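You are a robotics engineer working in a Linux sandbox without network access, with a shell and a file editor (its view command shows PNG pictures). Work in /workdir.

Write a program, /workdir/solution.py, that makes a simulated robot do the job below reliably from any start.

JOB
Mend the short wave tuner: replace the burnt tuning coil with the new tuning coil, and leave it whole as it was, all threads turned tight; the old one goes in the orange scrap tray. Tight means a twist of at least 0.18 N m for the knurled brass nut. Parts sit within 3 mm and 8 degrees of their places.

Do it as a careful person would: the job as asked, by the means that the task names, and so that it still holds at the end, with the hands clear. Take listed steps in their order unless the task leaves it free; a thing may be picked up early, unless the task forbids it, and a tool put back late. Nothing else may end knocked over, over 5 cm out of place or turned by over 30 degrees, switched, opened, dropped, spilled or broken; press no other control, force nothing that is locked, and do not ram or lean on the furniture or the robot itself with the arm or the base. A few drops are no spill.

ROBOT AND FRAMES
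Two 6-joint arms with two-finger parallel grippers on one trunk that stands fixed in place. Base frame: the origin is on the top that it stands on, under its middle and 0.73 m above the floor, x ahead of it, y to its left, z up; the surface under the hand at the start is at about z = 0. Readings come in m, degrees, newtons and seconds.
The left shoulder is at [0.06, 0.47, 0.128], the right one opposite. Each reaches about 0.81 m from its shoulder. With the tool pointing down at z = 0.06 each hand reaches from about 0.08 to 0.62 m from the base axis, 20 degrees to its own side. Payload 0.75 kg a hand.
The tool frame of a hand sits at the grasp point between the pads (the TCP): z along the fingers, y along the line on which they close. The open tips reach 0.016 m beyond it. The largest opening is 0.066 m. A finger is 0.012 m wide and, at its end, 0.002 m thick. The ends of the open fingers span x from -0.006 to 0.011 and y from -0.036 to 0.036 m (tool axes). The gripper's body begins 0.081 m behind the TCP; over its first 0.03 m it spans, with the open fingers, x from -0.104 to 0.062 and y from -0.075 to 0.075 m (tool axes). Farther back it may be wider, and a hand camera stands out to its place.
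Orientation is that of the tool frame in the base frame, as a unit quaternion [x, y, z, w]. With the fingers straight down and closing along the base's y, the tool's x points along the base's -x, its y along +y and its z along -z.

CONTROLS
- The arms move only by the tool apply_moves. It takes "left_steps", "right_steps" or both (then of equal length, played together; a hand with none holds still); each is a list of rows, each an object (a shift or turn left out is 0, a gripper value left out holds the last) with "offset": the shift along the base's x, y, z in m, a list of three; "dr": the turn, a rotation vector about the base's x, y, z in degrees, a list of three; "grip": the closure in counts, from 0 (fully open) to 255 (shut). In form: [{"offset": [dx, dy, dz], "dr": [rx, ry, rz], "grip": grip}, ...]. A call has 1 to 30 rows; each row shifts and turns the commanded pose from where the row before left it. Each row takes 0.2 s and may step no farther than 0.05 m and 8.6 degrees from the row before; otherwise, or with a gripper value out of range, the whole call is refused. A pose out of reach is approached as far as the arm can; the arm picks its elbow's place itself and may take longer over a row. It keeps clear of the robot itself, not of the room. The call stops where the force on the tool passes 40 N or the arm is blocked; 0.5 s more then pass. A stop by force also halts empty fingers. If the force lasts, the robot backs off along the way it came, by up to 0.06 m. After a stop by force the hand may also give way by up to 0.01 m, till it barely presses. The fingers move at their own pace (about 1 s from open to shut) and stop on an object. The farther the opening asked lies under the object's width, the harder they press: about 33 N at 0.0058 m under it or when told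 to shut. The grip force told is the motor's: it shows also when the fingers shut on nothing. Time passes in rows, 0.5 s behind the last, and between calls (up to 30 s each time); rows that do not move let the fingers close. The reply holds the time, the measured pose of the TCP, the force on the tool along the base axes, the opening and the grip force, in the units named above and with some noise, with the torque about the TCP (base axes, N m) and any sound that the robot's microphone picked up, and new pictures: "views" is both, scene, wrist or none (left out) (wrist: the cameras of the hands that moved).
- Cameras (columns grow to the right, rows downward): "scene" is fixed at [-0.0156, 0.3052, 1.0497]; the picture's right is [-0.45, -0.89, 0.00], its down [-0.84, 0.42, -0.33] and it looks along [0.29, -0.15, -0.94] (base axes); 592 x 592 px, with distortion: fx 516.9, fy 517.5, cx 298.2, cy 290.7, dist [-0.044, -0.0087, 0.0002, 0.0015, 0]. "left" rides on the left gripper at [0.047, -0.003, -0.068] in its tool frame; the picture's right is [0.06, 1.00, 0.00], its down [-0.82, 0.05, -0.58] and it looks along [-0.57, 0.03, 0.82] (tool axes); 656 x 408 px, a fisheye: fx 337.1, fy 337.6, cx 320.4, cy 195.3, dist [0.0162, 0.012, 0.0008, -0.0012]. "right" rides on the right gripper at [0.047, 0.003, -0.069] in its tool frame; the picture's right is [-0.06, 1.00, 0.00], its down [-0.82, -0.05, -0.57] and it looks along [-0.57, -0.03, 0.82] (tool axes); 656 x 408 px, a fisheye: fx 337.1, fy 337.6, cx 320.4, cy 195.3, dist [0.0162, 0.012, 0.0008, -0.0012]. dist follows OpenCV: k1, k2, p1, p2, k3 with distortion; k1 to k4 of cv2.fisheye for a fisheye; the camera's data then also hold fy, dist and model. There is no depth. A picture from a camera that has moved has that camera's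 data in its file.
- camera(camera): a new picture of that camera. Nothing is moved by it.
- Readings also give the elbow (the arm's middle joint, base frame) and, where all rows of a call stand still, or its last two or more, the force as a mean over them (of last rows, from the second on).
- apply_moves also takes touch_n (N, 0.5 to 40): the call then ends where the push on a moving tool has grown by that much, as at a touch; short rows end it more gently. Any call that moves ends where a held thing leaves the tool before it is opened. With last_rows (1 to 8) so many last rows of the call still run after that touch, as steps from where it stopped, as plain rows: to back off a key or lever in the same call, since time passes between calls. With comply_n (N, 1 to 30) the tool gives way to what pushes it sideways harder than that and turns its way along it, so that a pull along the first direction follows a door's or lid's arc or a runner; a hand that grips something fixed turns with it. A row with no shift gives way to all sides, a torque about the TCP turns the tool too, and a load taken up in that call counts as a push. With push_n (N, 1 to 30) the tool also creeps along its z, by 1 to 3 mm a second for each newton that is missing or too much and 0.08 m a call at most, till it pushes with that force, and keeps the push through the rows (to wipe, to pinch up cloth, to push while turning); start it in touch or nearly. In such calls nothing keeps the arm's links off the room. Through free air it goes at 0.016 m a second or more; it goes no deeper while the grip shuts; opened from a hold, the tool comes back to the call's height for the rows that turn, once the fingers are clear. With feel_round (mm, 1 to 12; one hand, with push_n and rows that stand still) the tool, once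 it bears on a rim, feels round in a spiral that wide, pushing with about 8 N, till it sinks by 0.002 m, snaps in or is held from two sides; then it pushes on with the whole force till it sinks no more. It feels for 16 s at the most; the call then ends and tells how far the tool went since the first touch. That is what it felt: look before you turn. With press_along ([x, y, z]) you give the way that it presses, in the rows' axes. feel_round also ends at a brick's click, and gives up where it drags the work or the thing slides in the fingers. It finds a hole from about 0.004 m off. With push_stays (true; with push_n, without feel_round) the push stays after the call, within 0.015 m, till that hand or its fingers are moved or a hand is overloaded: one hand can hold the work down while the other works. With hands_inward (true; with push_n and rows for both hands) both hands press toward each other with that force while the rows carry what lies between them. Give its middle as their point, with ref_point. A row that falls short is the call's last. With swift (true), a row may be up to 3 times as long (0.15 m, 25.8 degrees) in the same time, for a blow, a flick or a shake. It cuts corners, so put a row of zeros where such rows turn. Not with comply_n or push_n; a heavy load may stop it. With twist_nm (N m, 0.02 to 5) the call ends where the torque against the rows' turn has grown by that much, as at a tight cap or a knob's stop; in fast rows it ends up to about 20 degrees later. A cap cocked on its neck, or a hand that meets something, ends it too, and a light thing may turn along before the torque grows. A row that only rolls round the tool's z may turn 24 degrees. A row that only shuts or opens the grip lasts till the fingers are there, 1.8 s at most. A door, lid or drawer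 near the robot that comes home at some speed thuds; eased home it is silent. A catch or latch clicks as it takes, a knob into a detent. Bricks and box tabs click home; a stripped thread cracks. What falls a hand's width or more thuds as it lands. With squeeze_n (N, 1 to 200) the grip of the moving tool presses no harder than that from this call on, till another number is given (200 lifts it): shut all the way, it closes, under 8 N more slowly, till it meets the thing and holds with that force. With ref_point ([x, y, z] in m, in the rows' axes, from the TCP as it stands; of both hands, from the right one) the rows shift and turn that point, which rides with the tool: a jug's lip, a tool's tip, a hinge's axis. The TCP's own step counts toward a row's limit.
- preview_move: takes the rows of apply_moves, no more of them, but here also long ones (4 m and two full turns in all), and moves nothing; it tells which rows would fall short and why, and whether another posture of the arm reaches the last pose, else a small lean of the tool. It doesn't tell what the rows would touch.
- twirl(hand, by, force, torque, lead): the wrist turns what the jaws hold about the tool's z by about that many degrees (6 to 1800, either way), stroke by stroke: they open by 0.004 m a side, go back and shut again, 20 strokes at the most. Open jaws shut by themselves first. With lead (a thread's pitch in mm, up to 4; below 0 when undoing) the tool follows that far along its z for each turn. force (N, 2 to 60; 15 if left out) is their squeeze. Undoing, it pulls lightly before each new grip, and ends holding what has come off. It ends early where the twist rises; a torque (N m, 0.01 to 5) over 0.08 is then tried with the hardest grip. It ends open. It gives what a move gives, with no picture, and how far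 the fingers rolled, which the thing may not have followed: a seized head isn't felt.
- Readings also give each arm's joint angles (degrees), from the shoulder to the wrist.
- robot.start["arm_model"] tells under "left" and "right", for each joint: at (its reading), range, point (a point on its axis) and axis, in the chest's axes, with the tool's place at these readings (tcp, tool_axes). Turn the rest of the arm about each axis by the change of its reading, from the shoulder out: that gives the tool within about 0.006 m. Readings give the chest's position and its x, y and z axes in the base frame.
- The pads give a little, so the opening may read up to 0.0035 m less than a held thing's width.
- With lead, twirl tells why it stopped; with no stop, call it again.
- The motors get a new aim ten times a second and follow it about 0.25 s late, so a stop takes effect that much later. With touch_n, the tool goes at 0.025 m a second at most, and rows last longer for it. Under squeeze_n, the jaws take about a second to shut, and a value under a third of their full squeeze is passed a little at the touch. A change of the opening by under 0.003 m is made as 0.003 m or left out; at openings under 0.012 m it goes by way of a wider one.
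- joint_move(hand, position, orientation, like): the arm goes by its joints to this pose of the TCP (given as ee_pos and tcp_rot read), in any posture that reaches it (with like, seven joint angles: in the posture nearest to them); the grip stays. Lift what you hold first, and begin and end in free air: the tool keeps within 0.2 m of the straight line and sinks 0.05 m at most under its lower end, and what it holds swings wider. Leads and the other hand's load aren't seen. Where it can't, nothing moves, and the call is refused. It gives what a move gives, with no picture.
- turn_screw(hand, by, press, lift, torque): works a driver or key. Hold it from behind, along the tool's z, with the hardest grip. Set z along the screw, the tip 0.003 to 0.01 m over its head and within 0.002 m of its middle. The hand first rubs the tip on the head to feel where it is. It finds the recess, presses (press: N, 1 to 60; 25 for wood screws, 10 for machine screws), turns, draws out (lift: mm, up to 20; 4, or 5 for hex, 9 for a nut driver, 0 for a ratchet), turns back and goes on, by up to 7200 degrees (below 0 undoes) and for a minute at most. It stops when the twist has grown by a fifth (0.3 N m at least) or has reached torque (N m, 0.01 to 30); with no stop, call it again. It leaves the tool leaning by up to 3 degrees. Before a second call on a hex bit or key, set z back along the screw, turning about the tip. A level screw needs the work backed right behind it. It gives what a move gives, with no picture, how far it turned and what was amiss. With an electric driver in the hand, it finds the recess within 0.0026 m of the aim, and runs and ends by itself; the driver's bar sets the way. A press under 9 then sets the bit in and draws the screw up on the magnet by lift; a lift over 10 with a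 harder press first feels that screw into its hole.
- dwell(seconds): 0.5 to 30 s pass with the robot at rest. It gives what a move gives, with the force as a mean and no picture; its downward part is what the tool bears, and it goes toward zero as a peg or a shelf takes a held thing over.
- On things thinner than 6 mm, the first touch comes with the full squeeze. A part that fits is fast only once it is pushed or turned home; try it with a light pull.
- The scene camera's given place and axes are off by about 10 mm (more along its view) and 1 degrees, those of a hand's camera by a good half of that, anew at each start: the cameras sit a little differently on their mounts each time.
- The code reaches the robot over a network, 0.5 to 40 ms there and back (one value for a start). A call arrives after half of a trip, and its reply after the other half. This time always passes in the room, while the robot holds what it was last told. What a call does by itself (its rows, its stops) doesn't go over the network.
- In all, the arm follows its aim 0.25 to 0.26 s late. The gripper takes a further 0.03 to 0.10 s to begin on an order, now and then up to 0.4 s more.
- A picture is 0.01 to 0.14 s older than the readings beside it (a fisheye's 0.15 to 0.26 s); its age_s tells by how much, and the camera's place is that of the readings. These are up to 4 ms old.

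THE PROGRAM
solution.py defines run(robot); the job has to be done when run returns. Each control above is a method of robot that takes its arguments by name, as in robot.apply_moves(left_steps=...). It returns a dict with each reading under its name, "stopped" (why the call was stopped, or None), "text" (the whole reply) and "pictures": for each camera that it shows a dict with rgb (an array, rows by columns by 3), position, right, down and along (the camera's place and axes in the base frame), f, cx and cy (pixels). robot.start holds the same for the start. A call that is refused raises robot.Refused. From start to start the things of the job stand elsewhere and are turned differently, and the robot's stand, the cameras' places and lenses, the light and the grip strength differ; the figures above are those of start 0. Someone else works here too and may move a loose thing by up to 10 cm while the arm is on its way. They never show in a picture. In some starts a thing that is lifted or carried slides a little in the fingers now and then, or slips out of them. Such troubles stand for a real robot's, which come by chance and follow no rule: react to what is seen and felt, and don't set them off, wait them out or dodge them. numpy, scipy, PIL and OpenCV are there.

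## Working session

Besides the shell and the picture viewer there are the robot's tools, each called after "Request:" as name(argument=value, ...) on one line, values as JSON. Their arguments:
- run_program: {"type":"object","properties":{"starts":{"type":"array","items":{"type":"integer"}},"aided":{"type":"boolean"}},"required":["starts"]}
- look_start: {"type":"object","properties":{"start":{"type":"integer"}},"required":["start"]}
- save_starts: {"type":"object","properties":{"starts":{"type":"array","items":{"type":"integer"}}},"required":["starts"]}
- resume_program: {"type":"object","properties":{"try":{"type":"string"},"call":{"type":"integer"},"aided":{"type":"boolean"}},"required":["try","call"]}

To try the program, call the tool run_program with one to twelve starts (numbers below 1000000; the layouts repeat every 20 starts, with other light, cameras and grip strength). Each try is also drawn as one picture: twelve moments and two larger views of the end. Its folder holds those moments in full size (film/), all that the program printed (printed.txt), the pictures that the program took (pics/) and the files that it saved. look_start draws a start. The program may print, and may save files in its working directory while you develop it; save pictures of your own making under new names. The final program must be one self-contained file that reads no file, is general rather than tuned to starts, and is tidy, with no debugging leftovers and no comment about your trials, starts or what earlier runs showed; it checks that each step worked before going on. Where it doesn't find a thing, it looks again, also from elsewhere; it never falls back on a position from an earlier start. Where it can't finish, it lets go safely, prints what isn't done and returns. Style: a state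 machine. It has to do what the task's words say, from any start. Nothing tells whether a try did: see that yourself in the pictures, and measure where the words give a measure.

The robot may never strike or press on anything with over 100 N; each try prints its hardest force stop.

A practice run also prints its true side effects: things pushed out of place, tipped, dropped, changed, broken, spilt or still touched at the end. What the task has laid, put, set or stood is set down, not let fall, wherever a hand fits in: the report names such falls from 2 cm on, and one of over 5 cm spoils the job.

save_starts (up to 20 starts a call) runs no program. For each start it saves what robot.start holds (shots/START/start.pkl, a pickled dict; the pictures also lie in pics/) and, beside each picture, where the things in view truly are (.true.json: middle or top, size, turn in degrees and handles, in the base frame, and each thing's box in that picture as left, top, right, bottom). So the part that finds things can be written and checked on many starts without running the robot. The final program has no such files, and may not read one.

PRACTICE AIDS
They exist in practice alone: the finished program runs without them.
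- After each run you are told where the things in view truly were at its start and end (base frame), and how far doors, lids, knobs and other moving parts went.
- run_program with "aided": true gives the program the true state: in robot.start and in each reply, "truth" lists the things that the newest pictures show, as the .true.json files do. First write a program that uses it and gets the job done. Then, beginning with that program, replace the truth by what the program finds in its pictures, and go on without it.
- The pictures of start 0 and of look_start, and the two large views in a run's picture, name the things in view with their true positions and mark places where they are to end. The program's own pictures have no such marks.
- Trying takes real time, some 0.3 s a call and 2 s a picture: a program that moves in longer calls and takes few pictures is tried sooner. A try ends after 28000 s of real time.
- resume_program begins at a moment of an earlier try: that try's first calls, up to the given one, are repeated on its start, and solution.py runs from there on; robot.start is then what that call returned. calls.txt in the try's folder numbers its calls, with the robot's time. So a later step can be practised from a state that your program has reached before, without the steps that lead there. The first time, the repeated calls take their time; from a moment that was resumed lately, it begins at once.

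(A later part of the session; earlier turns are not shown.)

```bash
cd /workdir; cat dev/p3_vision.py; cat dev/t_fing.py dev/lib.py
```

```text
# ---------------------------------------------------------------- pictures

BOARD_COLOUR = np.array([0.49, 0.645, 0.765], np.float32)
SWELLING = 0.4  # pixels
# A finger's outline from its far edge over the tip to its near edge; y counts from the pad.
FINGER = np.array([[-18.5, 4.74, -30], [-1.28, -0.14, 16.43], [8.83, 0.14, 17.11], [15.65, 18.3, -20]]) * MM

# Points on a thing's outline, the outline's direction, the way out of the thing, and a
# test of the colours inside and outside.
Edges = namedtuple("Edges", "points along outward test")
Fit = namedtuple("Fit", "pose information found share")
NO_FIT = Fit(None, None, 0, 0.0)


def camera_pose(picture):
    axes = np.transpose([picture["right"], picture["down"], picture["along"]])
    return Pose(picture["position"], Rotation.from_matrix(axes).as_matrix())


def blueness(colour):
    return (colour[..., 2] - colour[..., 0]) / (colour.sum(-1) + 0.05)


def greenness(colour):
    return (colour[..., 1] - (colour[..., 0] + colour[..., 2]) / 2) / (colour.sum(-1) + 0.05)


def brightness(colour):
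    return colour.mean(-1)


def finger_outline(width, side):
    return (FINGER + Y * width / 2) * [1, side, 1]


class View:
    """A hand camera's picture, balanced by the board's blue, and the camera's pose."""

    def __init__(self, picture, arm, gain=None):
        self.arm, self.q, self.width = arm, arm.q, arm.width
        self.focal = np.array([picture["f"], picture["fy"]])
        self.centre = np.array([picture["cx"], picture["cy"]])
        self.lens = np.r_[np.array(picture["dist"])[3::-1], 1]
        image = picture["rgb"].astype(np.float32) / 255
        self.size = np.array(image.shape[1::-1])
        self.gain = self.balance(image, gain)
        self.image = image * self.gain
        self.covered = np.zeros(image.shape[:2], np.uint8)
        self.place()

    @staticmethod
    def balance(image, before):
        colours = cv2.blur(image, (5, 5))[::3, ::3].reshape(-1, 3)
        blue = blueness(colours)
        least = max(0.05, 0.6 * np.percentile(blue, 95))
        board = colours[(blue > least) & (brightness(colours) > 0.25)]
        if before is not None and len(board) < 0.06 * len(colours):
            return before
        return BOARD_COLOUR / np.median(board, 0) if len(board) else np.ones(3, np.float32)

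    def place(self):
        """Takes the camera's pose, and what the fingers hide, from the arm's calibration."""
        self.tool = self.arm.true_chain(self.q)[0]
        self.pose = self.tool @ self.arm.mount
        self.hidden = self.covered.copy()
        for side in (1, -1):
            far, tip, near, back = self.tool @ finger_outline(self.width, side)
            shares = np.linspace(0, 1, 12)[:, None]
            rim = self.project(np.vstack([tip + (far - tip) * 1.8 * shares[::-1], near + (back - near) * 1.75 * shares]))
            outer = 2 * self.size[0] * np.sign(rim[-1, 0] - rim[12, 0])
            rim = np.vstack([rim, rim[-1] + [outer, 0], rim[-1] + [outer, 2000], rim[0] + [0, 2000]])
            cv2.fillPoly(self.hidden, [rim.round().astype(np.int32)], 1)
        self.hidden = cv2.dilate(self.hidden, np.ones((7, 7), np.uint8))

    def cover(self, points):
        """Counts what lies behind the hull of these points as hidden."""
        cv2.fillConvexPoly(self.covered, cv2.convexHull(self.project(points).round().astype(np.int32)), 1)
        self.place()

    def uncover(self):
        self.covered[:] = 0
        self.place()

    def project(self, points):
        local = (points - self.pose.p) @ self.pose.R
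        off_axis = norm(local[..., :2]) + 1e-12
        angle = np.arctan2(off_axis, local[..., 2])
        radius = angle * np.polyval(self.lens, np.minimum(angle, 1.6) ** 2)
        return local[..., :2] * (radius / off_axis)[..., None] * self.focal + self.centre

    def rays(self, pixels):
        flat = (pixels - self.centre) / self.focal
        radius = angle = norm(flat) + 1e-12
        for _ in range(6):
            angle = radius / np.polyval(self.lens, angle ** 2)
        local = np.concatenate([flat * (np.sin(angle) / radius)[..., None], np.cos(angle)[..., None]], -1)
        return local @ self.pose.R.T

    def at_height(self, pixels, z):
        rays = self.rays(pixels)
        return self.pose.p + rays * ((z - self.pose.p[2]) / np.minimum(rays[..., 2], -0.02))[..., None]

    def reach(self, point, doubt):
        """How many pixels a search has to cover for a thing at `point` with this covariance."""
        return max(7.0, 1.5 * np.sqrt(np.trace(doubt[:3, :3])) * self.focal[0] / norm(point - self.pose.p))

    def shows(self, pixels, hiding=True):
        inside = ((pixels > 3) & (pixels < self.size - 4)).all(-1)
        if hiding:
            index = np.clip(pixels, 0, self.size - 1).astype(int)
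            inside &= self.hidden[index[..., 1], index[..., 0]] == 0
        return inside

    def colours(self, pixels):
        flat = np.asarray(pixels, np.float32).reshape(len(pixels), -1, 2)
        sampled = cv2.remap(self.image, flat, None, cv2.INTER_LINEAR, borderMode=cv2.BORDER_REPLICATE)
        return sampled.reshape(pixels.shape[:-1] + (3,))

    def crossings(self, pixels, normals, reach, test):
        """Offsets along the normals at which edges pass `test`; infinite where there is none."""
        offsets = np.arange(-reach - 3, reach + 3.01, 0.5)
        lines = pixels[:, None] + offsets[:, None] * normals[:, None]
        aside = 1.2 * (normals[:, ::-1] * [1, -1])[:, None]
        colours = (self.colours(lines - aside) + self.colours(lines) + self.colours(lines + aside)) / 3
        slope = norm(gaussian_filter1d(colours, 1.5, axis=1, order=1))
        before, after = np.roll(slope, 1, 1), np.roll(slope, -1, 1)
        peaks = (slope >= before) & (slope > after) & (slope > 0.008) & (np.abs(offsets) <= reach)
        peaks &= slope > 0.6 * cv2.dilate(slope, np.ones((1, 11), np.uint8))
        peaks &= test(np.roll(colours, 5, 1), np.roll(colours, -5, 1))
        finer = 0.25 * (before - after) / np.minimum(before - 2 * slope + after, -1e-9)
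        return np.where(peaks, offsets + finer, np.inf)


def measure(view, outline, pose, reach, hiding):
    """For each outline point in sight: how a move or a swelling shifts it, and the edges near it."""
    rows, offsets = [np.zeros((0, 7))], [np.zeros((0, int(4 * reach) + 13))]
    for edges in outline(pose.inv() @ view.pose.p):
        points = pose @ edges.points
        pixels = view.project(points)
        seen = view.shows(pixels, hiding)
        if not seen.any():
            continue
        points, pixels = points[seen], pixels[seen]
        slopes = np.stack([view.project(points + 1e-5 * e) - pixels for e in np.eye(3)], -1) / 1e-5
        along, outward = (np.einsum("nij,nj->ni", slopes, v[seen] @ pose.R.T) for v in (edges.along, edges.outward))
        normals = unit(along[:, ::-1] * [1, -1])
        normals *= np.sign((normals * outward).sum(1))[:, None]
        pull = np.einsum("ni,nij->nj", normals, slopes)
        rows.append(np.c_[pull, cross(points - pose.p, pull), np.ones(len(pull))])
        offsets.append(view.crossings(pixels, normals, reach, edges.test))
    return np.vstack(rows), np.vstack(offsets)


def fit(view, outline, guess, doubt, reach, hiding=True):
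    """The pose near `guess` (covariance `doubt`) at which an outline lies on the picture's edges.

    Blur and glare make things look a little larger or smaller; that swelling is fitted too.
    """
    pose, swelling, prior = guess, 0.0, block_diag(np.linalg.inv(doubt), SWELLING ** -2)
    for reach in [r for r in (48, 32, 20, 12, 7, 4) if r <= reach] + [3, 3]:
        rows, offsets = measure(view, outline, pose, reach, hiding)
        change, noise = np.r_[np.zeros(6), swelling], max(0.6, reach / 6)
        for scale in np.geomspace(reach * 0.7, max(0.8, reach / 5), 6):
            misses = offsets - (rows @ change)[:, None]
            misses = np.clip(misses[np.arange(len(rows)), np.abs(misses).argmin(1)], -1e3, 1e3)
            weights = 1 / (1 + (misses / scale) ** 2) ** 2 / noise ** 2
            information = rows.T @ (rows * weights[:, None])
            change += np.linalg.solve(information + prior,
                                      rows.T @ (weights * misses) - prior @ (np.r_[pose.change_from(guess), 0] + change))
        pose, swelling = pose.moved(change[:6]), change[6]
    found = int((np.abs(misses) < 1.2).sum())
    lost = np.outer(information[6, :6], information[6, :6]) / (information + prior)[6, 6]
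    return Fit(pose, information[:6, :6] - lost, found, found / max(len(rows), 1))


def match(view, outline, pose, shifts, depth):
    """Scores each shift of a thing from `pose` by the colours `depth` inside and outside its outline."""
    passed, shown = np.zeros(len(shifts)), np.full(len(shifts), 10)
    for edges in outline(pose.inv() @ view.pose.p):
        if len(edges.points):
            points, along, outward = pose @ edges.points[::2], edges.along[::2] @ pose.R.T, edges.outward[::2] @ pose.R.T
            across = unit(cross(along, points - view.pose.p))
            across *= depth * np.sign((across * outward).sum(1))[:, None]
            inside, outside = (view.project(points + side * across + shifts[:, None]) for side in (-1, 1))
            seen = view.shows(inside) & view.shows(outside)
            passed += (seen & edges.test(view.colours(inside), view.colours(outside))).sum(1)
            shown += seen.sum(1)
    return passed / shown


def merit(found):
    return found.found * found.share


def best_fit(view, outline, guesses, shifts, depth, doubt, possible=bool):
    """The best possible fit from the most promising of the guesses, each tried at all shifts."""
    scores = [match(view, outline, guess, shifts, depth) for guess in guesses]
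    ranked = sorted(zip(scores, guesses), key=lambda pair: -pair[0].max())
    starts = islice(filter(possible, (guess + shifts[score.argmax()] for score, guess in ranked)), 4)
    fits = [fit(view, outline, start, doubt, view.reach(start.p, spread(depth, 0))) for start in starts]
    return max((found for found in fits if possible(found.pose)), key=merit, default=NO_FIT)


def grid(u, v, count):
    steps = np.arange(-count, count + 1)
    return (steps[:, None, None] * u + steps[:, None] * v).reshape(-1, 3)


def segment(a, b, outward, test, step=4 * MM):
    count = max(2, int(norm(b - a) / step))
    points = a + (np.arange(count)[:, None] + 0.5) / count * (b - a)
    return Edges(points, np.tile(unit(b - a), (count, 1)), np.tile(outward, (count, 1)), test)


def ring(radius, z, test, count=48):
    angles = np.arange(count) * 2 * np.pi / count
    outward = np.stack([np.cos(angles), np.sin(angles), 0 * angles], 1)
    return Edges(radius * outward + Z * z, cross(Z, outward), outward, test)


def only(edges, keep):
    return Edges(edges.points[keep], edges.along[keep], edges.outward[keep], edges.test)


def half_ring(eye, radius, z, test, near, count=48):
    """The half of a cylinder's rim that faces the eye, or the other half."""
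    edges = ring(radius, z, test, count)
    facing = (unit(eye[:2] - edges.points[:, :2]) * edges.outward[:, :2]).sum(1)
    return only(edges, facing > 0.12 if near else facing < -0.12)


def flanks(eye, radius, low, high, test, step=2 * MM):
    """The two straight sides of a cylinder round the z axis."""
    if norm(eye[:2]) < 1.05 * radius:
        return []
    aside = np.arccos(radius / norm(eye[:2]))
    outwards = [level(heading(eye) + side * aside) for side in (1, -1)]
    return [segment(radius * o + Z * low, radius * o + Z * high, o, test, step) for o in outwards]


def seam(eye, radius, z, outward, test):
    """The visible half of a circle on a cylinder's side."""
    edges = half_ring(eye, radius, z, test, True)
    return edges._replace(outward=np.tile(outward, (len(edges.points), 1)))


def cylinder_outline(eye, radius, low, high, test, step=2 * MM):
    """The silhouette of a cylinder round the z axis: its top end, its bottom end and its sides."""
    rims = [half_ring(eye, radius, z, test, False) if (eye[2] - z) * way > 0 else seam(eye, radius, z, way * Z, test)
            for z, way in ((high, 1), (low, -1))]
    return rims + flanks(eye, radius, low, high, test, step)


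def box_outline(eye, low, high, rounding, test):
    """The silhouette of a box with rounded edges."""
    low, high, edges = low + rounding, high - rounding, []
    for k, s, t in product(range(3), (-1, 1), (-1, 1)):
        i, j = (k + 1) % 3, (k + 2) % 3
        a = low.copy()
        a[i], a[j] = (high if s > 0 else low)[i], (high if t > 0 else low)[j]
        sight = eye - a
        if (sight[i] * s > rounding) != (sight[j] * t > rounding):
            along = np.eye(3)[k]
            outward = unit(cross(along, sight))
            outward *= np.sign(outward[i] * s + outward[j] * t)
            a += rounding * outward
            edges.append(segment(a, a + along * (high - low), outward, test))
    return edges


from t_show import *
ims=[]
for run in sys.argv[1:]:
    r=Run(run); st=r.d['start']; job=Job(Link(st)); b=job.bench
    for arm in job.robot.arms:
        v=b.view(st['pictures'][arm.name],arm)
        f=fit(v,fingers(v.width),v.tool,spread(5*MM,0.5*DEG),32,hiding=False)
        im=cv2.resize(np.clip(v.image[:,:,::-1]*255,0,255).astype(np.uint8),None,fx=1.1,fy=1.1)
        for pose,col in ((v.tool,(0,0,255)),(f.pose,(0,255,0))):
            for e in fingers(v.width)(None):
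                for p in v.project(pose@e.points): cv2.circle(im,tuple((p*1.1).astype(int)),1,col,-1)
        ims.append(im[::-1,::-1])
        ok=b.survey.see_fingers(v); print(run,arm.name,f.found,round(f.share,2),ok,mmdeg(f.pose.change_from(arm.tool)),'mount',mmdeg(arm.errors[11:]))
grid_im(ims,2,'/tmp/a.png')
import glob,sys,pickle
sys.path.insert(0,'/workdir/dev')
src=''.join(open(f).read() for f in sorted(glob.glob('/workdir/dev/p[0-9]*.py')))
open('/tmp/sol_all.py','w').write(src)
exec(compile(src,'/tmp/sol_all.py','exec'))
from mont import mont
np.set_printoptions(precision=2,suppress=True,linewidth=200)
class Link:
    def __init__(s,start): s.start=start
def draw(view,outline,pose,sc=1,flip=True,im=None,col=(0,255,0)):
    if im is None:
        im=cv2.resize(np.clip(view.image[:,:,::-1]*255,0,255).astype(np.uint8),None,fx=sc,fy=sc,interpolation=cv2.INTER_CUBIC)
    for e in outline(pose.inv()@view.pose.p):
        if len(e.points)==0: continue
        px=view.project(pose@e.points); ok=view.shows(px)
        for p,o in zip(px,ok): cv2.circle(im,tuple(int(x) for x in np.clip((p+0.5)*sc-0.5,-1e4,1e4)*16),14,col if o else (0,0,255),-1,cv2.LINE_AA,4)
    return im[::-1,::-1].copy() if flip else im
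def mmdeg(d): return np.r_[d[:3]*1e3,d[3:]/DEG]
def fit_dims(groups,model,P,prior=None,iters=6,doubt=None,verbose=True):
    """groups: list of (views,pose). Gauss-Newton over dims P and per-group poses."""
    P=P.copy(); poses=[g[1] for g in groups]; doubt=spread(5*MM,3*DEG) if doubt is None else doubt
    for it in range(iters):
        reach=[7,7,4,4,3,3,3,3][it]
        n=len(P); H=np.zeros((n+6*len(groups),)*2); b=np.zeros(len(H)); res=[]
        for gi,(views,g0) in enumerate(groups):
            pose=poses[gi]
            for v in views:
                eye=pose.inv()@v.pose.p; E=model(P)(eye)
                dE=[model(P+1e-6*np.eye(n)[k])(eye) for k in range(n)]
                for ei,e in enumerate(E):
                    if len(e.points)==0 or any(len(d[ei].points)!=len(e.points) for d in dE): continue
                    seen=v.shows(v.project(pose@e.points))
                    if not seen.any(): continue
                    rows,off=measure(v,lambda _:[e],pose,reach,True)
                    m=off[np.arange(len(off)),np.abs(off).argmin(1)]; m=np.clip(m,-1e3,1e3)
                    J=np.zeros((len(m),len(H))); J[:,n+6*gi:n+6*gi+6]=rows
                    for k in range(n): J[:,k]=(rows[:,:3]*(((dE[k][ei].points-e.points)/1e-6)[seen]@pose.R.T)).sum(1)
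                    w=1/(1+(m/max(0.8,reach/3))**2)**2/0.5**2
                    H+=J.T@(J*w[:,None]); b+=J.T@(w*m); res+=list(m)
            s=slice(n+6*gi,n+6*gi+6); Pi=np.linalg.inv(doubt); H[s,s]+=Pi; b[s]-=Pi@pose.change_from(g0)
        pr=np.full(n,3*MM) if prior is None else prior
        H[:n,:n]+=np.diag(1/pr**2)
        d=np.linalg.solve(H,b); P+=d[:n]; poses=[p.moved(d[n+6*i:n+6*i+6]) for i,p in enumerate(poses)]
        res=np.array(res)
        if verbose: print(P*1e3,(np.abs(res)<1).mean().round(2),np.median(np.abs(res)).round(2))
    return P,poses
def rep(f,*pairs):
    s=open('/workdir/dev/'+f).read()
    for a,b in pairs:
        assert a in s,(f,a); s=s.replace(a,b)
    open('/workdir/dev/'+f,'w').write(s)

PARTS={p.name:p for p in (NUT,CAN,NEW,BURNT,TRAY,STAND,TUNER)}
class Run:
        s.d=pickle.load(open(f'/workdir/runs/{path}/views.pkl','rb')); s.views=s.d['views']; s.calls=s.d['calls']
    def at(s,call):
        """(job, view, record) as they were just before the view at this call was used"""
        v=min(s.views,key=lambda v:abs(v['call']-call))
        job=Job(Link(s.d['start'])); arm=getattr(job.robot,v['arm']); b=job.bench
        arm.q,arm.width,arm.errors=v['q'],v['width'],v['errors']
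        b.survey.tuner=Pose(*v['tuner']); b.survey.knows_tuner=True
        b.on_rod={PARTS[n]:z for n,z in v['on_rod'].items()}; b.places={PARTS[n]:Pose(*x) for n,x in v['places'].items()}
        if v['held']: arm.held=Hold(PARTS[v['held'][0]],Pose(*v['held'][1:]))
        return job,View(v['pic'],arm,v['gain']),v
def grid_im(ims,cols,path):
    h=max(i.shape[0] for i in ims); w=max(i.shape[1] for i in ims)
    out=np.zeros((h*((len(ims)+cols-1)//cols),w*cols,3),np.uint8)
    for k,i in enumerate(ims): out[h*(k//cols):h*(k//cols)+i.shape[0],w*(k%cols):w*(k%cols)+i.shape[1]]=i
    cv2.imwrite(path,out)
def crop_at(im,v,p,sc,h=220):
    c=(v.size-1-v.project(p))*sc; x,y=int(c[0]),int(c[1]); im=cv2.copyMakeBorder(im,600,600,600,600,0); return im[max(0,y+600-h):y+600+h,max(0,x+600-h):x+600+h]
```

```bash
cd /workdir; cat dev/p4_things.py
```

```text
# ---------------------------------------------------------------- the things

# The tuner's frame has its origin under the rod, at the height of the base frame.
BOARD_TOP, TRAY_FLOOR, DECK, ROD_TOP = 0.010, 0.014, 0.056, 0.141
ROD_RADIUS, BORE = 2.9 * MM, 3.66 * MM
CAPACITOR = np.array([[-0.025, 0.08, DECK], [0.035, 0.12, 0.094]])


def is_board(colour):
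    return blueness(colour) > 0.1


def is_case(colour):
    return (np.abs(blueness(colour) - 0.03) < 0.045) & (np.abs(brightness(colour) - 0.45) < 0.22)


def is_brass(colour):
    return (blueness(colour) < np.where(brightness(colour) > 0.85, -0.025, -0.08)) & (greenness(colour) > 0.022)


def is_orange(colour):
    return (blueness(colour) < -0.22) & (greenness(colour) < -0.01)


def is_wood(colour):
    return (np.abs(blueness(colour) + 0.17) < 0.1) & (np.abs(greenness(colour) - 0.005) < 0.022)


def is_pale(colour):
    return (np.abs(blueness(colour)) < 0.075) & (brightness(colour) > 0.5)


def is_burnt(colour):
    return (brightness(colour) < 0.33 + 0.2 * (blueness(colour) < -0.03)) & (np.abs(blueness(colour) + 0.06) < 0.11)


def is_metal(colour):
    return (np.abs(blueness(colour) - 0.02) < 0.09) & (brightness(colour) > 0.33)


def is_grey(colour):
    return (np.abs(blueness(colour) - 0.01) < 0.09) & (brightness(colour) > 0.24)


def ends(colour):
    """The test for an edge at which a colour ends."""
    return lambda inside, outside: colour(inside) & ~colour(outside)


def meets(colour, other):
    return lambda inside, outside: colour(inside) & other(outside)


def either(test, other):
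    return lambda inside, outside: test(inside, outside) | other(inside, outside)


def pale_edge(inside, outside):
    return is_pale(inside) & (norm(inside - outside) > 0.16)


def grey_edge(inside, outside):
    return is_grey(inside) & ((norm(inside - outside) > 0.16) | is_board(outside))


def mirror_edge(inside, outside):
    return (is_grey(inside) | is_board(inside)) & (norm(inside - outside) > 0.07)


def glare_edge(inside, outside):
    return (brightness(inside) > 0.85) & (brightness(outside) < brightness(inside) - 0.15)


def mouth_edge(inside, outside):
    return (brightness(inside) < 0.36) & (brightness(outside) > brightness(inside) + 0.1)


def winding_edge(inside, outside):
    return (blueness(inside) < -0.06) & (blueness(outside) > blueness(inside) + 0.12)


def hole_edge(inside, outside):
    return is_metal(inside) & ((brightness(outside) < 0.7 * brightness(inside)) | is_brass(outside) | is_board(outside))


def finger_edge(inside, outside):
    return (brightness(inside) < 0.33) & (brightness(outside) > brightness(inside) + 0.12)


def fingers(width):
    def outline(eye):
        edges = []
        for side in (1, -1):
            corners = finger_outline(width, side)
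            for a, b in zip(corners, corners[1:]):
                edges.append(segment(a + 0.07 * (b - a), b - 0.07 * (b - a), a + b - 2 * corners.mean(0),
                                     finger_edge, 1.5 * MM))
        return edges
    return outline


def thread_edge(inside, outside):
    return is_brass(inside) & (norm(inside - outside) > 0.07)


def faces(eye, z, way):
    """Whether the eye looks on to an end face at height z that is turned `way`, up or down."""
    return way * (eye[2] - z) > 0.25 * norm(eye)


def bore(radius, z, test, count=20):
    rim = ring(radius, z, test, count)
    return rim._replace(outward=-rim.outward)


def holes(eye, height, radius=BORE, test=hole_edge):
    """The rim of a part's bore, in whichever end face the eye looks on."""
    return [bore(radius, z, test) for z, way in ((0.0, 1), (-height, -1)) if faces(eye, z, way)]


class Block:
    """A box that stands on the board."""

    def __init__(self, name, colour, low, high, rounding, test):
        self.name, self.colour, self.rounding, self.test = name, colour, rounding, test
        self.low, self.high = np.array(low), np.array(high)
        self.size = min(self.high[:2] - self.low[:2]) / 2
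        self.doubt = spread([self.size / 5, self.size / 5, 3 * MM], [1 * DEG, 1 * DEG, 8 * DEG])

    def outline(self, eye):
        return box_outline(eye, self.low, self.high, self.rounding, self.test)

    def solid(self, pose):
        return Box(pose, self.low, self.high)

    def middle(self, pose):
        return pose @ ((self.low + self.high) / 2)

    def rests(self, view, pixel, ground):
        """The poses in which the thing would show at `pixel`."""
        middle = view.at_height(pixel, self.high[2]) - Z * self.high[2]
        centred = Pose((self.low + self.high) * [-0.5, -0.5, 0])
        return [upright(middle, yaw) @ centred for yaw in np.arange(-90, 270, 12) * DEG]


class Part:
    """A round part; its frame lies in the middle of its top face, with z out of that face.

    The rod enters its bore at the depth `mouth`.  Laid on the rod, its top comes
    to the height `loose`, and pressed or screwed down to the height `home`.
    """

    pins, squeeze = 0.0, 200
    doubt = spread([4 * MM, 4 * MM, 2.5 * MM], [1.5 * DEG, 1.5 * DEG, 8 * DEG])

    def __init__(self):
        self.size = self.radius
        self.length = self.height + self.pins

    def held_outline(self, eye):
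        return self.outline(eye)

    def solid(self, pose):
        return Cylinder(pose, self.radius, -self.length, 0)

    def surface(self, pose):
        """Points all over the part."""
        depths = np.linspace(0, self.length, 2 + int(self.length / 0.02))
        return pose @ np.vstack([ring(r, -depth, None, count).points for depth in depths
                                 for r, count in ((self.radius, 16), (self.radius / 2, 4))])

    def grasp(self, tilt, beyond):
        """The tool's pose in the part's frame, with the grip point `beyond` the tool's centre."""
        return pointing(-Z * self.grip_depth, 0.0, tilt) @ Pose(-Z * beyond)

    def standing(self, place):
        return Pose(place + Z * self.length)

    def middle(self, pose):
        return pose @ (-Z * self.length / 2)

    def flipped(self, pose):
        return pose @ Pose(-Z * self.height, turn(Y * np.pi))

    def lying(self, place, way):
        """The part on its side over `place`, with its top towards the heading `way`."""
        return Pose(place + Z * self.radius + level(way) * self.length / 2, turn(Z * way) @ turn(Y * np.pi / 2))

    def rests(self, view, pixel, ground):
        """The poses in which the part would show at `pixel`."""
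        top, side = (view.at_height(pixel, ground + rise) - Z * rise for rise in (self.length, self.radius))
        return ([self.standing(top), Pose(top, turn(Y * np.pi))]
                + [self.lying(side, way) for way in np.arange(0, 360, 15) * DEG])


class Nut(Part):
    name, colour = "nut", staticmethod(is_brass)
    radius, height, grip_depth, beyonds = 12.6 * MM, 13 * MM, 5 * MM, (12 * MM, 15 * MM)
    mouth, home, loose = 13 * MM, ROD_TOP, ROD_TOP + 5.5 * MM

    def held_outline(self, eye):
        return [edges._replace(test=either(edges.test, glare_edge)) for edges in self.outline(eye)]

    def outline(self, eye):
        edges = cylinder_outline(eye, self.radius, -9.8 * MM, 0, ends(is_brass))
        if faces(eye, -self.height, -1):
            edges.append(ring(8.6 * MM, -self.height, meets(is_brass, is_brass), 32))
        return edges + holes(eye, self.height, 3.2 * MM, thread_edge)


class Can(Part):
    name, colour = "can", staticmethod(is_pale)
    radius, height, grip_depth, beyonds = 26.05 * MM, 72 * MM, 20 * MM, (7 * MM,)
    mouth, home, loose, squeeze = 2 * MM, 0.128, 0.128, 14

    def held_outline(self, eye):
        return self.outline(eye, mirror_edge)

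    def outline(self, eye, test=grey_edge):
        edges = cylinder_outline(eye, self.radius, -self.height, 0, test, 5 * MM)
        if faces(eye, 0.0, 1):
            edges[0] = ring(self.radius, 0, either(test, meets(is_board, is_pale)), 64)
        if faces(eye, -self.height, -1):
            edges[1] = ring(self.radius - 0.5 * MM, -self.height, either(mouth_edge, grey_edge), 64)
        if norm(eye) < 0.32 and (faces(eye, 0.0, 1) or norm(eye[:2]) < -0.27 * eye[2]):
            edges.append(bore(BORE, 0.0 if eye[2] > 0 else -2 * MM, hole_edge, 30))
        return edges


class Coil(Part):
    radius, height, grip_depth, beyonds = 16 * MM, 52 * MM, 19 * MM, (7 * MM, 11 * MM, 14 * MM)
    mouth, home, loose, pins = 52 * MM, 0.118, 0.126, 8 * MM


class NewCoil(Coil):
    name, colour = "new coil", staticmethod(is_orange)

    def outline(self, eye):
        first, last, joint = -12 * MM, -44 * MM, meets(is_grey, is_orange)
        return (cylinder_outline(eye, self.radius, -self.height, 0, grey_edge)[:2] + holes(eye, self.height)
                + flanks(eye, self.radius, first, 0, grey_edge) + flanks(eye, self.radius, -self.height, last, grey_edge)
                + flanks(eye, self.radius + 0.3 * MM, last, first, winding_edge)
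                + [seam(eye, self.radius, first, -Z, joint), seam(eye, self.radius, last, Z, joint)])


class BurntCoil(Coil):
    name, colour = "burnt coil", staticmethod(is_burnt)

    def outline(self, eye):
        return cylinder_outline(eye, self.radius, -self.height, 0, ends(is_burnt))


NUT, CAN, NEW, BURNT = Nut(), Can(), NewCoil(), BurntCoil()
TUNER = Block("tuner", is_case, (-0.06, -0.055, 0.016), (0.06, 0.135, DECK), 4 * MM, meets(is_case, is_board))
TRAY = Block("scrap tray", is_orange, (-0.05, -0.065, BOARD_TOP), (0.05, 0.065, 0.04), 4 * MM, ends(is_orange))
STAND = Block("coil stand", is_wood, (-0.025, -0.025, BOARD_TOP), (0.025, 0.025, 0.02), 0.5 * MM, ends(is_wood))


def rod_outline(eye, low):
    """The rod from its chamfered tip down to the height `low`."""
    high = ROD_TOP - 1.8 * MM
    return (flanks(eye, ROD_RADIUS, low, high, ends(is_brass), max(0.8 * MM, (high - low) / 20))
            + [half_ring(eye, 1.9 * MM, ROD_TOP, ends(is_brass), False, 20)])


def stripe_heading(view, pose):
    """The heading of the red stripe on a coil's top face, which lies over its pins; or None."""
    angles, radii = np.arange(0, 360) * DEG, np.linspace(6, 13, 8) * MM
    flat = radii[:, None] * np.stack([np.cos(angles), np.sin(angles), 0 * angles], 1)[:, None]
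    pixels = view.project(upright(pose.p) @ flat)
    colours = view.colours(pixels)
    redness = np.where(view.shows(pixels) & ~is_brass(colours), -greenness(colours) - blueness(colours) / 3, np.nan)
    redness = np.nan_to_num(redness - np.nanmedian(redness)).mean(1)
    profile = gaussian_filter1d(redness[:180] + redness[180:], 3, mode="wrap")
    weights = np.maximum(profile - profile.max() / 2, 0)
    return np.angle(weights @ np.exp(2j * angles[:180])) / 2 if profile.max() > 0.04 else None


def patches(view, thing):
    """Pixels in the middle of patches that have the thing's colour, those of about its size first."""
    mask = thing.colour(cv2.blur(view.image, (3, 3))).astype(np.uint8)
    mask = cv2.morphologyEx(mask, cv2.MORPH_CLOSE, np.ones((5, 5), np.uint8)) * (view.hidden == 0)
    depth = cv2.distanceTransform(np.pad(mask, 1), cv2.DIST_L2, 5)[1:-1, 1:-1]
    peaks = (depth > 2.5) & (depth == cv2.dilate(depth, np.ones((15, 15), np.uint8)))
    pixels = np.argwhere(peaks)[:, ::-1].astype(float)
    places = view.at_height(pixels, 0.03)
    sizes = depth[peaks] * norm(places - view.pose.p) / view.focal[0] / thing.size
    chosen = []
    for k in np.argsort(np.abs(sizes - 0.9)):
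        apart = all(norm(places[k] - places[other]) > 1.3 * thing.size for other in chosen)
        if apart and 0.25 < sizes[k] < 2.2 and norm(places[k] - view.pose.p) < 0.6:
            chosen.append(k)
    return pixels[chosen]


def search(view, thing, outline, guesses, doubt, possible=bool):
    """The best fit of a thing at or near one of the guessed poses, which may be far off."""
    step = max(2.5 * MM, thing.size / 6)
    return best_fit(view, outline, guesses, grid(X * step, Y * step, int(thing.size / step)), step, doubt, possible)
```

```bash
cd /workdir; cat dev/p1_geometry.py dev/p2_arm.py
```

```text
"""Mend the short wave tuner: change its burnt tuning coil for the new one.

The hand cameras measure everything against the tuner itself, which also tells
how far each arm truly is from its readings.  A state machine then takes off
the nut, the can and the burnt coil, and puts on the new coil, the can and the
nut.  Lengths are in metres, angles in radians unless a name says otherwise.
"""
from collections import namedtuple
from itertools import islice, product

import cv2
import numpy as np
from scipy.linalg import block_diag
from scipy.ndimage import gaussian_filter1d
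from scipy.spatial.distance import cdist
from scipy.spatial.transform import Rotation

MM = 0.001
DEG = np.pi / 180
X, Y, Z = np.eye(3)


class Trouble(Exception):
    """A step did not work out."""


# ---------------------------------------------------------------- geometry

def turn(vector):
    return cv2.Rodrigues(np.asarray(vector, float))[0]


def turn_of(matrix):
    return Rotation.from_matrix(matrix).as_rotvec()


def norm(v):
    return np.linalg.norm(v, axis=-1)


def unit(v):
    return v / np.maximum(norm(v), 1e-12)[..., None]


def cross(a, b):
    return a[..., [1, 2, 0]] * b[..., [2, 0, 1]] - a[..., [2, 0, 1]] * b[..., [1, 2, 0]]


def heading(v):
    return np.arctan2(v[1], v[0])


def level(angle):
    return np.array([np.cos(angle), np.sin(angle), 0.0])


def wrap(angle, period=2 * np.pi):
    return (angle + period / 2) % period - period / 2


def swing(a, b):
    """The shortest turn that takes direction a to direction b."""
    axis = cross(a, b)
    return turn(unit(axis) * np.arctan2(norm(axis), a @ b))


class Pose:
    """A place and a turn; pose @ other chains poses or carries points."""

    def __init__(self, p=(0, 0, 0), R=np.eye(3)):
        self.p, self.R = np.array(p, float), R

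    def __matmul__(self, other):
        if isinstance(other, Pose):
            return Pose(self.p + self.R @ other.p, self.R @ other.R)
        return np.asarray(other) @ self.R.T + self.p

    def __add__(self, shift):
        return Pose(self.p + shift, self.R)

    def __sub__(self, shift):
        return Pose(self.p - shift, self.R)

    def change_from(self, other):
        return np.r_[self.p - other.p, turn_of(self.R @ other.R.T)]

    def moved(self, change):
        return Pose(self.p + change[:3], turn(change[3:]) @ self.R)

    def inv(self):
        return Pose(-self.R.T @ self.p, self.R.T)

    @property
    def axis(self):
        return self.R[:, 2]


def upright(p, yaw=0.0):
    return Pose(p, turn(Z * yaw))


def pointing(p, yaw, lean=0.0):
    """A tool pose, fingers down, whose camera looks to `yaw`; `lean` lifts the tips that way."""
    return Pose(p, turn(Z * yaw) @ turn(-Y * lean) @ np.diag([-1.0, 1.0, -1.0]))


def lever(arm):
    """How a small shift and turn about one point read at another point, `arm` away."""
    matrix = np.eye(6)
    matrix[:3, 3:] = cross(np.eye(3), arm).T
    return matrix


def spread(shift, angle):
    """Covariance of a pose from its standard deviations."""
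    return np.diag(np.r_[np.broadcast_to(shift, 3), np.broadcast_to(angle, 3)] ** 2)


# ---------------------------------------------------------------- the arms

JOINTS = [0, 1, 3, 4, 5, 6]
SHOULDER, WRIST, ALL_JOINTS = 1, [3, 4, 5], [0, 1, 2, 3, 4, 5]
OPENING, LIGHT_PUSH, LIGHT_PULL = 0.066, 4.5, 7.0
STIFFNESS = np.array([43.0, 265.0, 227.0, 10.0, 37.0, 10.4])
FRICTION_BAND = np.array([0.27, 0.6, 0.39, 0.15, 0.15, 0.35]) * DEG
# Joint zeros, shift of the arm's foot, give of shoulder and elbow, camera shift and turn.
ERROR_SIZES = np.r_[np.array([1.2, 1.0, 1.2, 3.0, 2.0, 3.0]) * DEG, [4 * MM] * 3, [0.005] * 2,
                    4 * MM, 4 * MM, 7 * MM, [0.4 * DEG] * 3]


class Arm:
    """Kinematics of one arm, with the errors of its readings as far as they are known.

    `q` holds the joint readings and `aim` the commanded joints.  They differ by
    the arm's droop and by a slack that friction keeps within `band` of `bias`.
    """

    def __init__(self, name, start):
        model, chest = start["arm_model"][name], np.array(start["chest position"])
        self.name = name
        self.zero = np.array(model["at"])[JOINTS] * DEG
        self.limits = np.array(model["range"])[JOINTS] * DEG
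        self.points = np.array(model["point"])[JOINTS] + chest
        self.axes = unit(np.array(model["axis"])[JOINTS])
        self.tcp = Pose(model["tcp"] + chest, Rotation.from_matrix(np.transpose(model["tool_axes"])).as_matrix())
        self.shoulder = self.points[1]
        self.side = np.sign(self.shoulder[1])
        self.clockwise = np.sign(self.axes[5] @ self.tcp.axis)
        self.errors = np.zeros(len(ERROR_SIZES))
        self.bias, self.band = np.zeros(6), FRICTION_BAND.copy()
        self.held, self.knows_aim = None, True
        self.read(start)
        self.given_mount = self.chain(self.q)[0].inv() @ camera_pose(start["pictures"][name])
        self.aim = self.q + self.droop(self.q)
        aimed, _, axes = self.chain(self.aim)
        off_plumb = pointing(aimed.p, 0.0).change_from(aimed)[3:]
        if norm(off_plumb) < 2 * DEG:
            self.aim += self.band * (np.linalg.pinv(axes.T * self.band) @ off_plumb)

    @property
    def rolled(self):
        return self.clockwise * self.q[5]

    def spans(self, part):
        return abs(self.width - 2 * part.radius + 1 * MM) < 4 * MM

    def check_hold(self):
        if self.held and not self.spans(self.held.part):
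            raise Trouble(f"the {self.held.part.name} has left the fingers")

    def read(self, reply):
        key = self.name + "_"
        pose = Pose(reply[key + "ee_pos"], Rotation.from_quat(reply[key + "tcp_rot"]).as_matrix())
        coarse = np.array(reply[key + "joint angles"])[JOINTS] * DEG
        at, joints, axes = self.chain(coarse)
        weights = np.r_[[1 / (0.1 * MM)] * 3, [1 / (0.05 * DEG)] * 3]
        rows = self.jacobian(at.p, joints, axes) * weights[:, None]
        self.q = coarse + np.linalg.solve(rows.T @ rows + np.eye(6) / (0.04 * DEG) ** 2,
                                          rows.T @ (weights * pose.change_from(at)))
        self.width = reply[key + "gripper_width"]
        wrench, by_shoulder = np.r_[reply[key + "wrist_force"], reply[key + "ft_torque"]], rows[:, SHOULDER] / weights
        self.upthrust = wrench @ by_shoulder / by_shoulder[2]
        self.twist = -wrench[3:] @ pose.axis

    def chain(self, q):
        """The tool's pose as read at joint angles q, with each joint's place and axis."""
        R, t, joints, axes = np.eye(3), np.zeros(3), [], []
        for point, axis, angle in zip(self.points, self.axes, q - self.zero):
            joints.append(R @ point + t)
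            axes.append(R @ axis)
            R = R @ turn(axis * angle)
            t = joints[-1] - R @ point
        return Pose(t, R) @ self.tcp, np.array(joints), np.array(axes)

    @staticmethod
    def jacobian(point, joints, axes):
        return np.vstack([cross(axes, point - joints).T, axes.T])

    def true_chain(self, q):
        angles = q + self.errors[:6]
        angles[1:3] += self.errors[9:11] * (q - self.zero)[1:3]
        pose, joints, axes = self.chain(angles)
        return pose + self.errors[6:9], joints + self.errors[6:9], axes

    @property
    def tool(self):
        return self.true_chain(self.q)[0]

    @property
    def mount(self):
        return self.given_mount.moved(self.errors[11:])

    @property
    def slack(self):
        return self.aim - self.q - self.droop(self.q) - self.bias

    def droop(self, q):
        """How far the command has to lead the joints to carry the arm's own weight."""
        tool, joints, axes = self.chain(q)
        torques = np.zeros(6)
        for count, point, weight in ((2, joints[2], 8.2), (3, joints[4], 6.5), (6, tool @ (-0.1 * Z), 1.2)):
            torques[:count] += weight * cross(axes, point - joints)[:count, 2]
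        return torques / STIFFNESS

    def strain(self, force, point=np.zeros(3)):
        """How far the command has to lead the joints for the tool's `point` to exert `force`."""
        tool, joints, axes = self.chain(self.q)
        return self.jacobian(tool @ point, joints, axes)[:3].T @ force / STIFFNESS

    def learn(self, way):
        """Takes the friction's bias and band from the end of a free move, in which the joints last went `way`."""
        surprise = np.clip(self.slack - way * self.band, -0.6 * DEG, 0.6 * DEG) * np.abs(way)
        self.bias = self.bias + 0.35 * surprise
        self.band = np.clip(self.band + 0.15 * way * surprise, 0.5 * FRICTION_BAND, 2.5 * FRICTION_BAND)

    def sensitivity(self, q, point):
        """How each error moves a pose at `point` that rides with the camera."""
        tool, joints, axes = self.true_chain(q)
        by_joint = self.jacobian(point, joints, axes)
        by_mount = lever(point - tool @ self.mount.p) @ np.kron(np.eye(2), tool.R)
        return np.hstack([by_joint, np.eye(6)[:, :3], (by_joint * (q - self.zero))[:, 1:3], by_mount])

    def solve(self, pose, seed, chain=None):
        """Joint readings near `seed` that truly put the tool at `pose`, or None."""
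        q = seed.copy()
        for _ in range(15):
            at, joints, axes = (chain or self.true_chain)(q)
            miss = pose.change_from(at)
            if np.abs(miss).max() < 2e-5:
                return q
            rows = self.jacobian(at.p, joints, axes)
            step = np.linalg.solve(rows.T @ rows + 1e-5 * np.eye(6), rows.T @ miss)
            q += step * min(1, 0.5 / np.abs(step).max())
        return None

    def posture(self, pose):
        """Joint readings for `pose` with the elbow up and a positive wrist bend, or None."""
        wrist = pose @ (self.tcp.inv() @ self.points[4])
        if norm(wrist - self.shoulder) > norm(np.diff(self.points[[1, 2, 4]], axis=0)).sum() - 2 * MM:
            return None
        swung = wrap(heading(wrist - self.shoulder) - heading(self.points[4] - self.shoulder))
        q = np.array([self.zero[0] + swung * self.axes[0, 2], 0, 90 * DEG, 0, 90 * DEG, 0])
        for _ in range(5):
            _, joints, axes = self.true_chain(q)
            step = np.linalg.lstsq(self.jacobian(joints[4], joints, axes)[:3, :3], wrist - joints[4], rcond=None)[0]
            q[:3] += step * min(1, 0.6 / max(np.abs(step).max(), 1e-9))
        at, _, axes = self.true_chain(q)
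        q[3] = np.arctan2(cross(at.axis, pose.axis) @ axes[3], at.axis @ pose.axis)
        q[4] = np.arccos(np.clip(axes[3] @ pose.axis, -1, 1))
        at, _, axes = self.true_chain(q)
        q[5] = turn_of(swing(pose.axis, at.axis) @ pose.R @ at.R.T) @ axes[5]
        q = self.solve(pose, q)
        if q is not None:
            q[[3, 5]] = wrap(q[[3, 5]])
        return q

    def postures(self, poses):
        """Postures for a row of nearby poses, up to the first that is out of reach."""
        found = [self.posture(poses[0])]
        for pose in poses[1:]:
            if self.ease(found[-1]) > 0:
                found.append(self.solve(pose, found[-1]))
        return found

    def ease(self, q):
        """How far posture q is from joint limits, a stretched or folded elbow and a straight wrist."""
        if q is None:
            return -np.inf
        return min((q - self.limits[:, 0]).min(), (self.limits[:, 1] - q).min(),
                   (q[2] - 12 * DEG) / 2, 153 * DEG - q[2], q[4] - 10 * DEG, 130 * DEG - abs(q[3]))

    def line(self, goal, q):
        """Postures along the straight line from posture q to the true pose `goal`, or None."""
        here = self.true_chain(q)[0]
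        change = goal.change_from(here)
        count = int(max(norm(change[:3]) / 0.012, norm(change[3:]) / (5 * DEG))) + 1
        path = []
        for k in range(1, count + 1):
            q = self.solve(here.moved(change * k / count), q)
            if q is None or (q < self.limits[:, 0]).any() or (q > self.limits[:, 1]).any():
                return None
            path.append(q)
        return path


class Robot:
    """The robot's calls, with moves in true places and the joints' friction allowed for."""

    def __init__(self, link):
        self.link = link
        self.left, self.right = Arm("left", link.start), Arm("right", link.start)
        self.arms = (self.left, self.right)
        self.at_rest, self.heard = True, ""

    def other(self, arm):
        return self.right if arm is self.left else self.left

    def call(self, name, **arguments):
        reply = getattr(self.link, name)(**arguments)
        if "left_ee_pos" in reply:
            for arm in self.arms:
                arm.read(reply)
        self.at_rest, self.heard = name in ("dwell", "camera"), str(reply.get("heard"))
        return reply

    def picture(self, arm):
        if not self.at_rest:
            self.call("dwell", seconds=0.6)
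        arm.check_hold()
        return self.call("camera", camera=arm.name)["pictures"][arm.name]

    def grip(self, arm, width, squeeze=200):
        counts = int(round(255 * (1 - np.clip(width / OPENING, 0, 1))))
        self.call("apply_moves", **{arm.name + "_steps": [{"grip": counts}]}, squeeze_n=squeeze)

    def command(self, arm, aims):
        """Plays one row for each commanded posture; tells whether all of them ran."""
        poses = [arm.chain(q)[0] for q in [arm.aim] + list(aims)]
        rows = [b.change_from(a) for a, b in zip(poses, poses[1:])]
        steps = [{"offset": row[:3].tolist(), "dr": (row[3:] / DEG).tolist()} for row in rows]
        replies = (self.call("apply_moves", **{arm.name + "_steps": steps[first:first + 30]})
                   for first in range(0, len(steps), 30))
        done = not any(reply["stopped"] or "out of reach" in reply["text"] for reply in replies)
        arm.aim = aims[-1] if done else arm.q + 0.7 * arm.droop(arm.q)
        arm.knows_aim &= done
        arm.check_hold()
        return done

    def reset_aim(self, arm):
        """Makes the commanded pose exactly what it is taken to be, which a stop leaves in doubt."""
        pose, arm.knows_aim = arm.chain(arm.aim)[0], True
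        self.call("joint_move", hand=arm.name, position=pose.p.tolist(), like=np.insert(arm.aim / DEG, 2, 0).tolist(),
                  orientation=Rotation.from_matrix(pose.R).as_quat().tolist())

    def shift_aim(self, arm, change, rows):
        return self.command(arm, np.linspace(arm.aim, arm.aim + change, rows + 1)[1:])

    def follow(self, arm, path, pace=0.03, free=True):
        """Goes through the postures of `path`, at about `pace` metres a row."""
        slack, aims = arm.slack, [arm.aim]
        for last, q in zip([arm.q] + list(path), path):
            way = np.sign(q - last) * (np.abs(q - last) > 0.02 * DEG)
            slack = np.where(way, way * arm.band, np.clip(slack, -arm.band / 2, arm.band / 2))
            aims.append(q + arm.droop(q) + arm.bias + slack)
        aims = np.array(aims)
        poses = [arm.chain(q)[0] for q in aims]
        changes = np.array([b.change_from(a) for a, b in zip(poses, poses[1:])])
        costs = np.max([norm(changes[:, :3]) / pace, norm(changes[:, 3:]) / min(7 * DEG, 5 * pace),
                        np.abs(np.diff(aims, axis=0)).max(1) / (7 * DEG)], axis=0)
        marks = np.r_[0, np.cumsum(costs + 1e-9)]
        speeds = np.r_[0.5, np.ones(int(np.ceil(marks[-1]))), 0.4]
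        stops = np.cumsum(speeds) / speeds.sum() * marks[-1]
        done = self.command(arm, np.transpose([np.interp(stops, marks, column) for column in aims.T]))
        if done and free:
            arm.learn(way)
        return done

    def go(self, arm, goal, pace=0.02, free=True):
        path = arm.line(goal, arm.q)
        if path is None or not self.follow(arm, path, pace, free):
            raise Trouble(f"the {arm.name} hand did not get where it had to go")

    def settle(self, arm, goal, across, height, angle, point=np.zeros(3)):
        """Corrects the pose at the tool's `point`, by the light wrist joints where they suffice.

        The joints stick and slip, so the tolerances are widened as the attempts go on.
        """
        tolerance = np.array([across, across, height, angle, angle, angle])
        for leeway in np.r_[np.ones(3), np.linspace(1, 3, 10)]:
            tool, joints, axes = arm.true_chain(arm.q)
            miss = np.r_[goal @ point - tool @ point, goal.change_from(tool)[3:]] / tolerance
            if max(norm(miss[:2]), np.abs(miss[2:]).max()) < leeway:
                return
            rows = arm.jacobian(tool @ point, joints, axes) / tolerance[:, None]
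            for chosen in (WRIST, [0] + WRIST, [0, 2] + WRIST, ALL_JOINTS):
                step = np.zeros(6)
                step[chosen] = np.linalg.lstsq(rows[:, chosen], miss, rcond=None)[0]
                if np.abs(miss - rows @ step).max() < 0.75:
                    break
            self.follow(arm, [arm.q + step])

    def exert(self, arm, force, point=np.zeros(3), rows=4):
        """Leans the command so that the tool, where it is, exerts about `force`."""
        strain = arm.strain(force, point)
        friction = arm.band * np.clip(strain / (0.3 * arm.band), -1, 1)
        return self.shift_aim(arm, strain + friction - arm.slack, rows)

    def feel(self, arm, rise, point=np.zeros(3)):
        """Lightly raises or lowers the tool's `point`; tells whether nothing held it back.

        Only the shoulder moves, so that no sticking joint can send the point astray.
        """
        way, goal, moved = np.sign(rise), (arm.tool @ point)[2] + rise, np.inf
        for _ in range(8 + int(abs(rise) / (2 * MM))):
            tool, joints, axes = arm.true_chain(arm.q)
            left = way * (goal - (tool @ point)[2])
            rate = way * arm.jacobian(tool @ point, joints, axes)[2, SHOULDER]
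            lead = np.sign(rate) * arm.slack[SHOULDER] - arm.band[SHOULDER]
            if left < 0.7 * MM:
                return True
            if moved < 1 * MM and not -LIGHT_PULL < arm.upthrust < LIGHT_PUSH and way * arm.upthrust < 0:
                break
            step = min(left + 0.5 * MM, 2 * MM) / rate + np.sign(rate) * max(0, -lead) * 0.7
            if not self.shift_aim(arm, np.eye(6)[SHOULDER] * step, 3):
                break
            moved = norm(arm.tool @ point - tool @ point)
        return False

    def roll(self, arm, angle, step=20 * DEG):
        """Turns the tool clockwise about its own axis, by the last joint alone."""
        return self.shift_aim(arm, np.eye(6)[5] * arm.clockwise * angle, int(abs(angle) / step) + 1)
```

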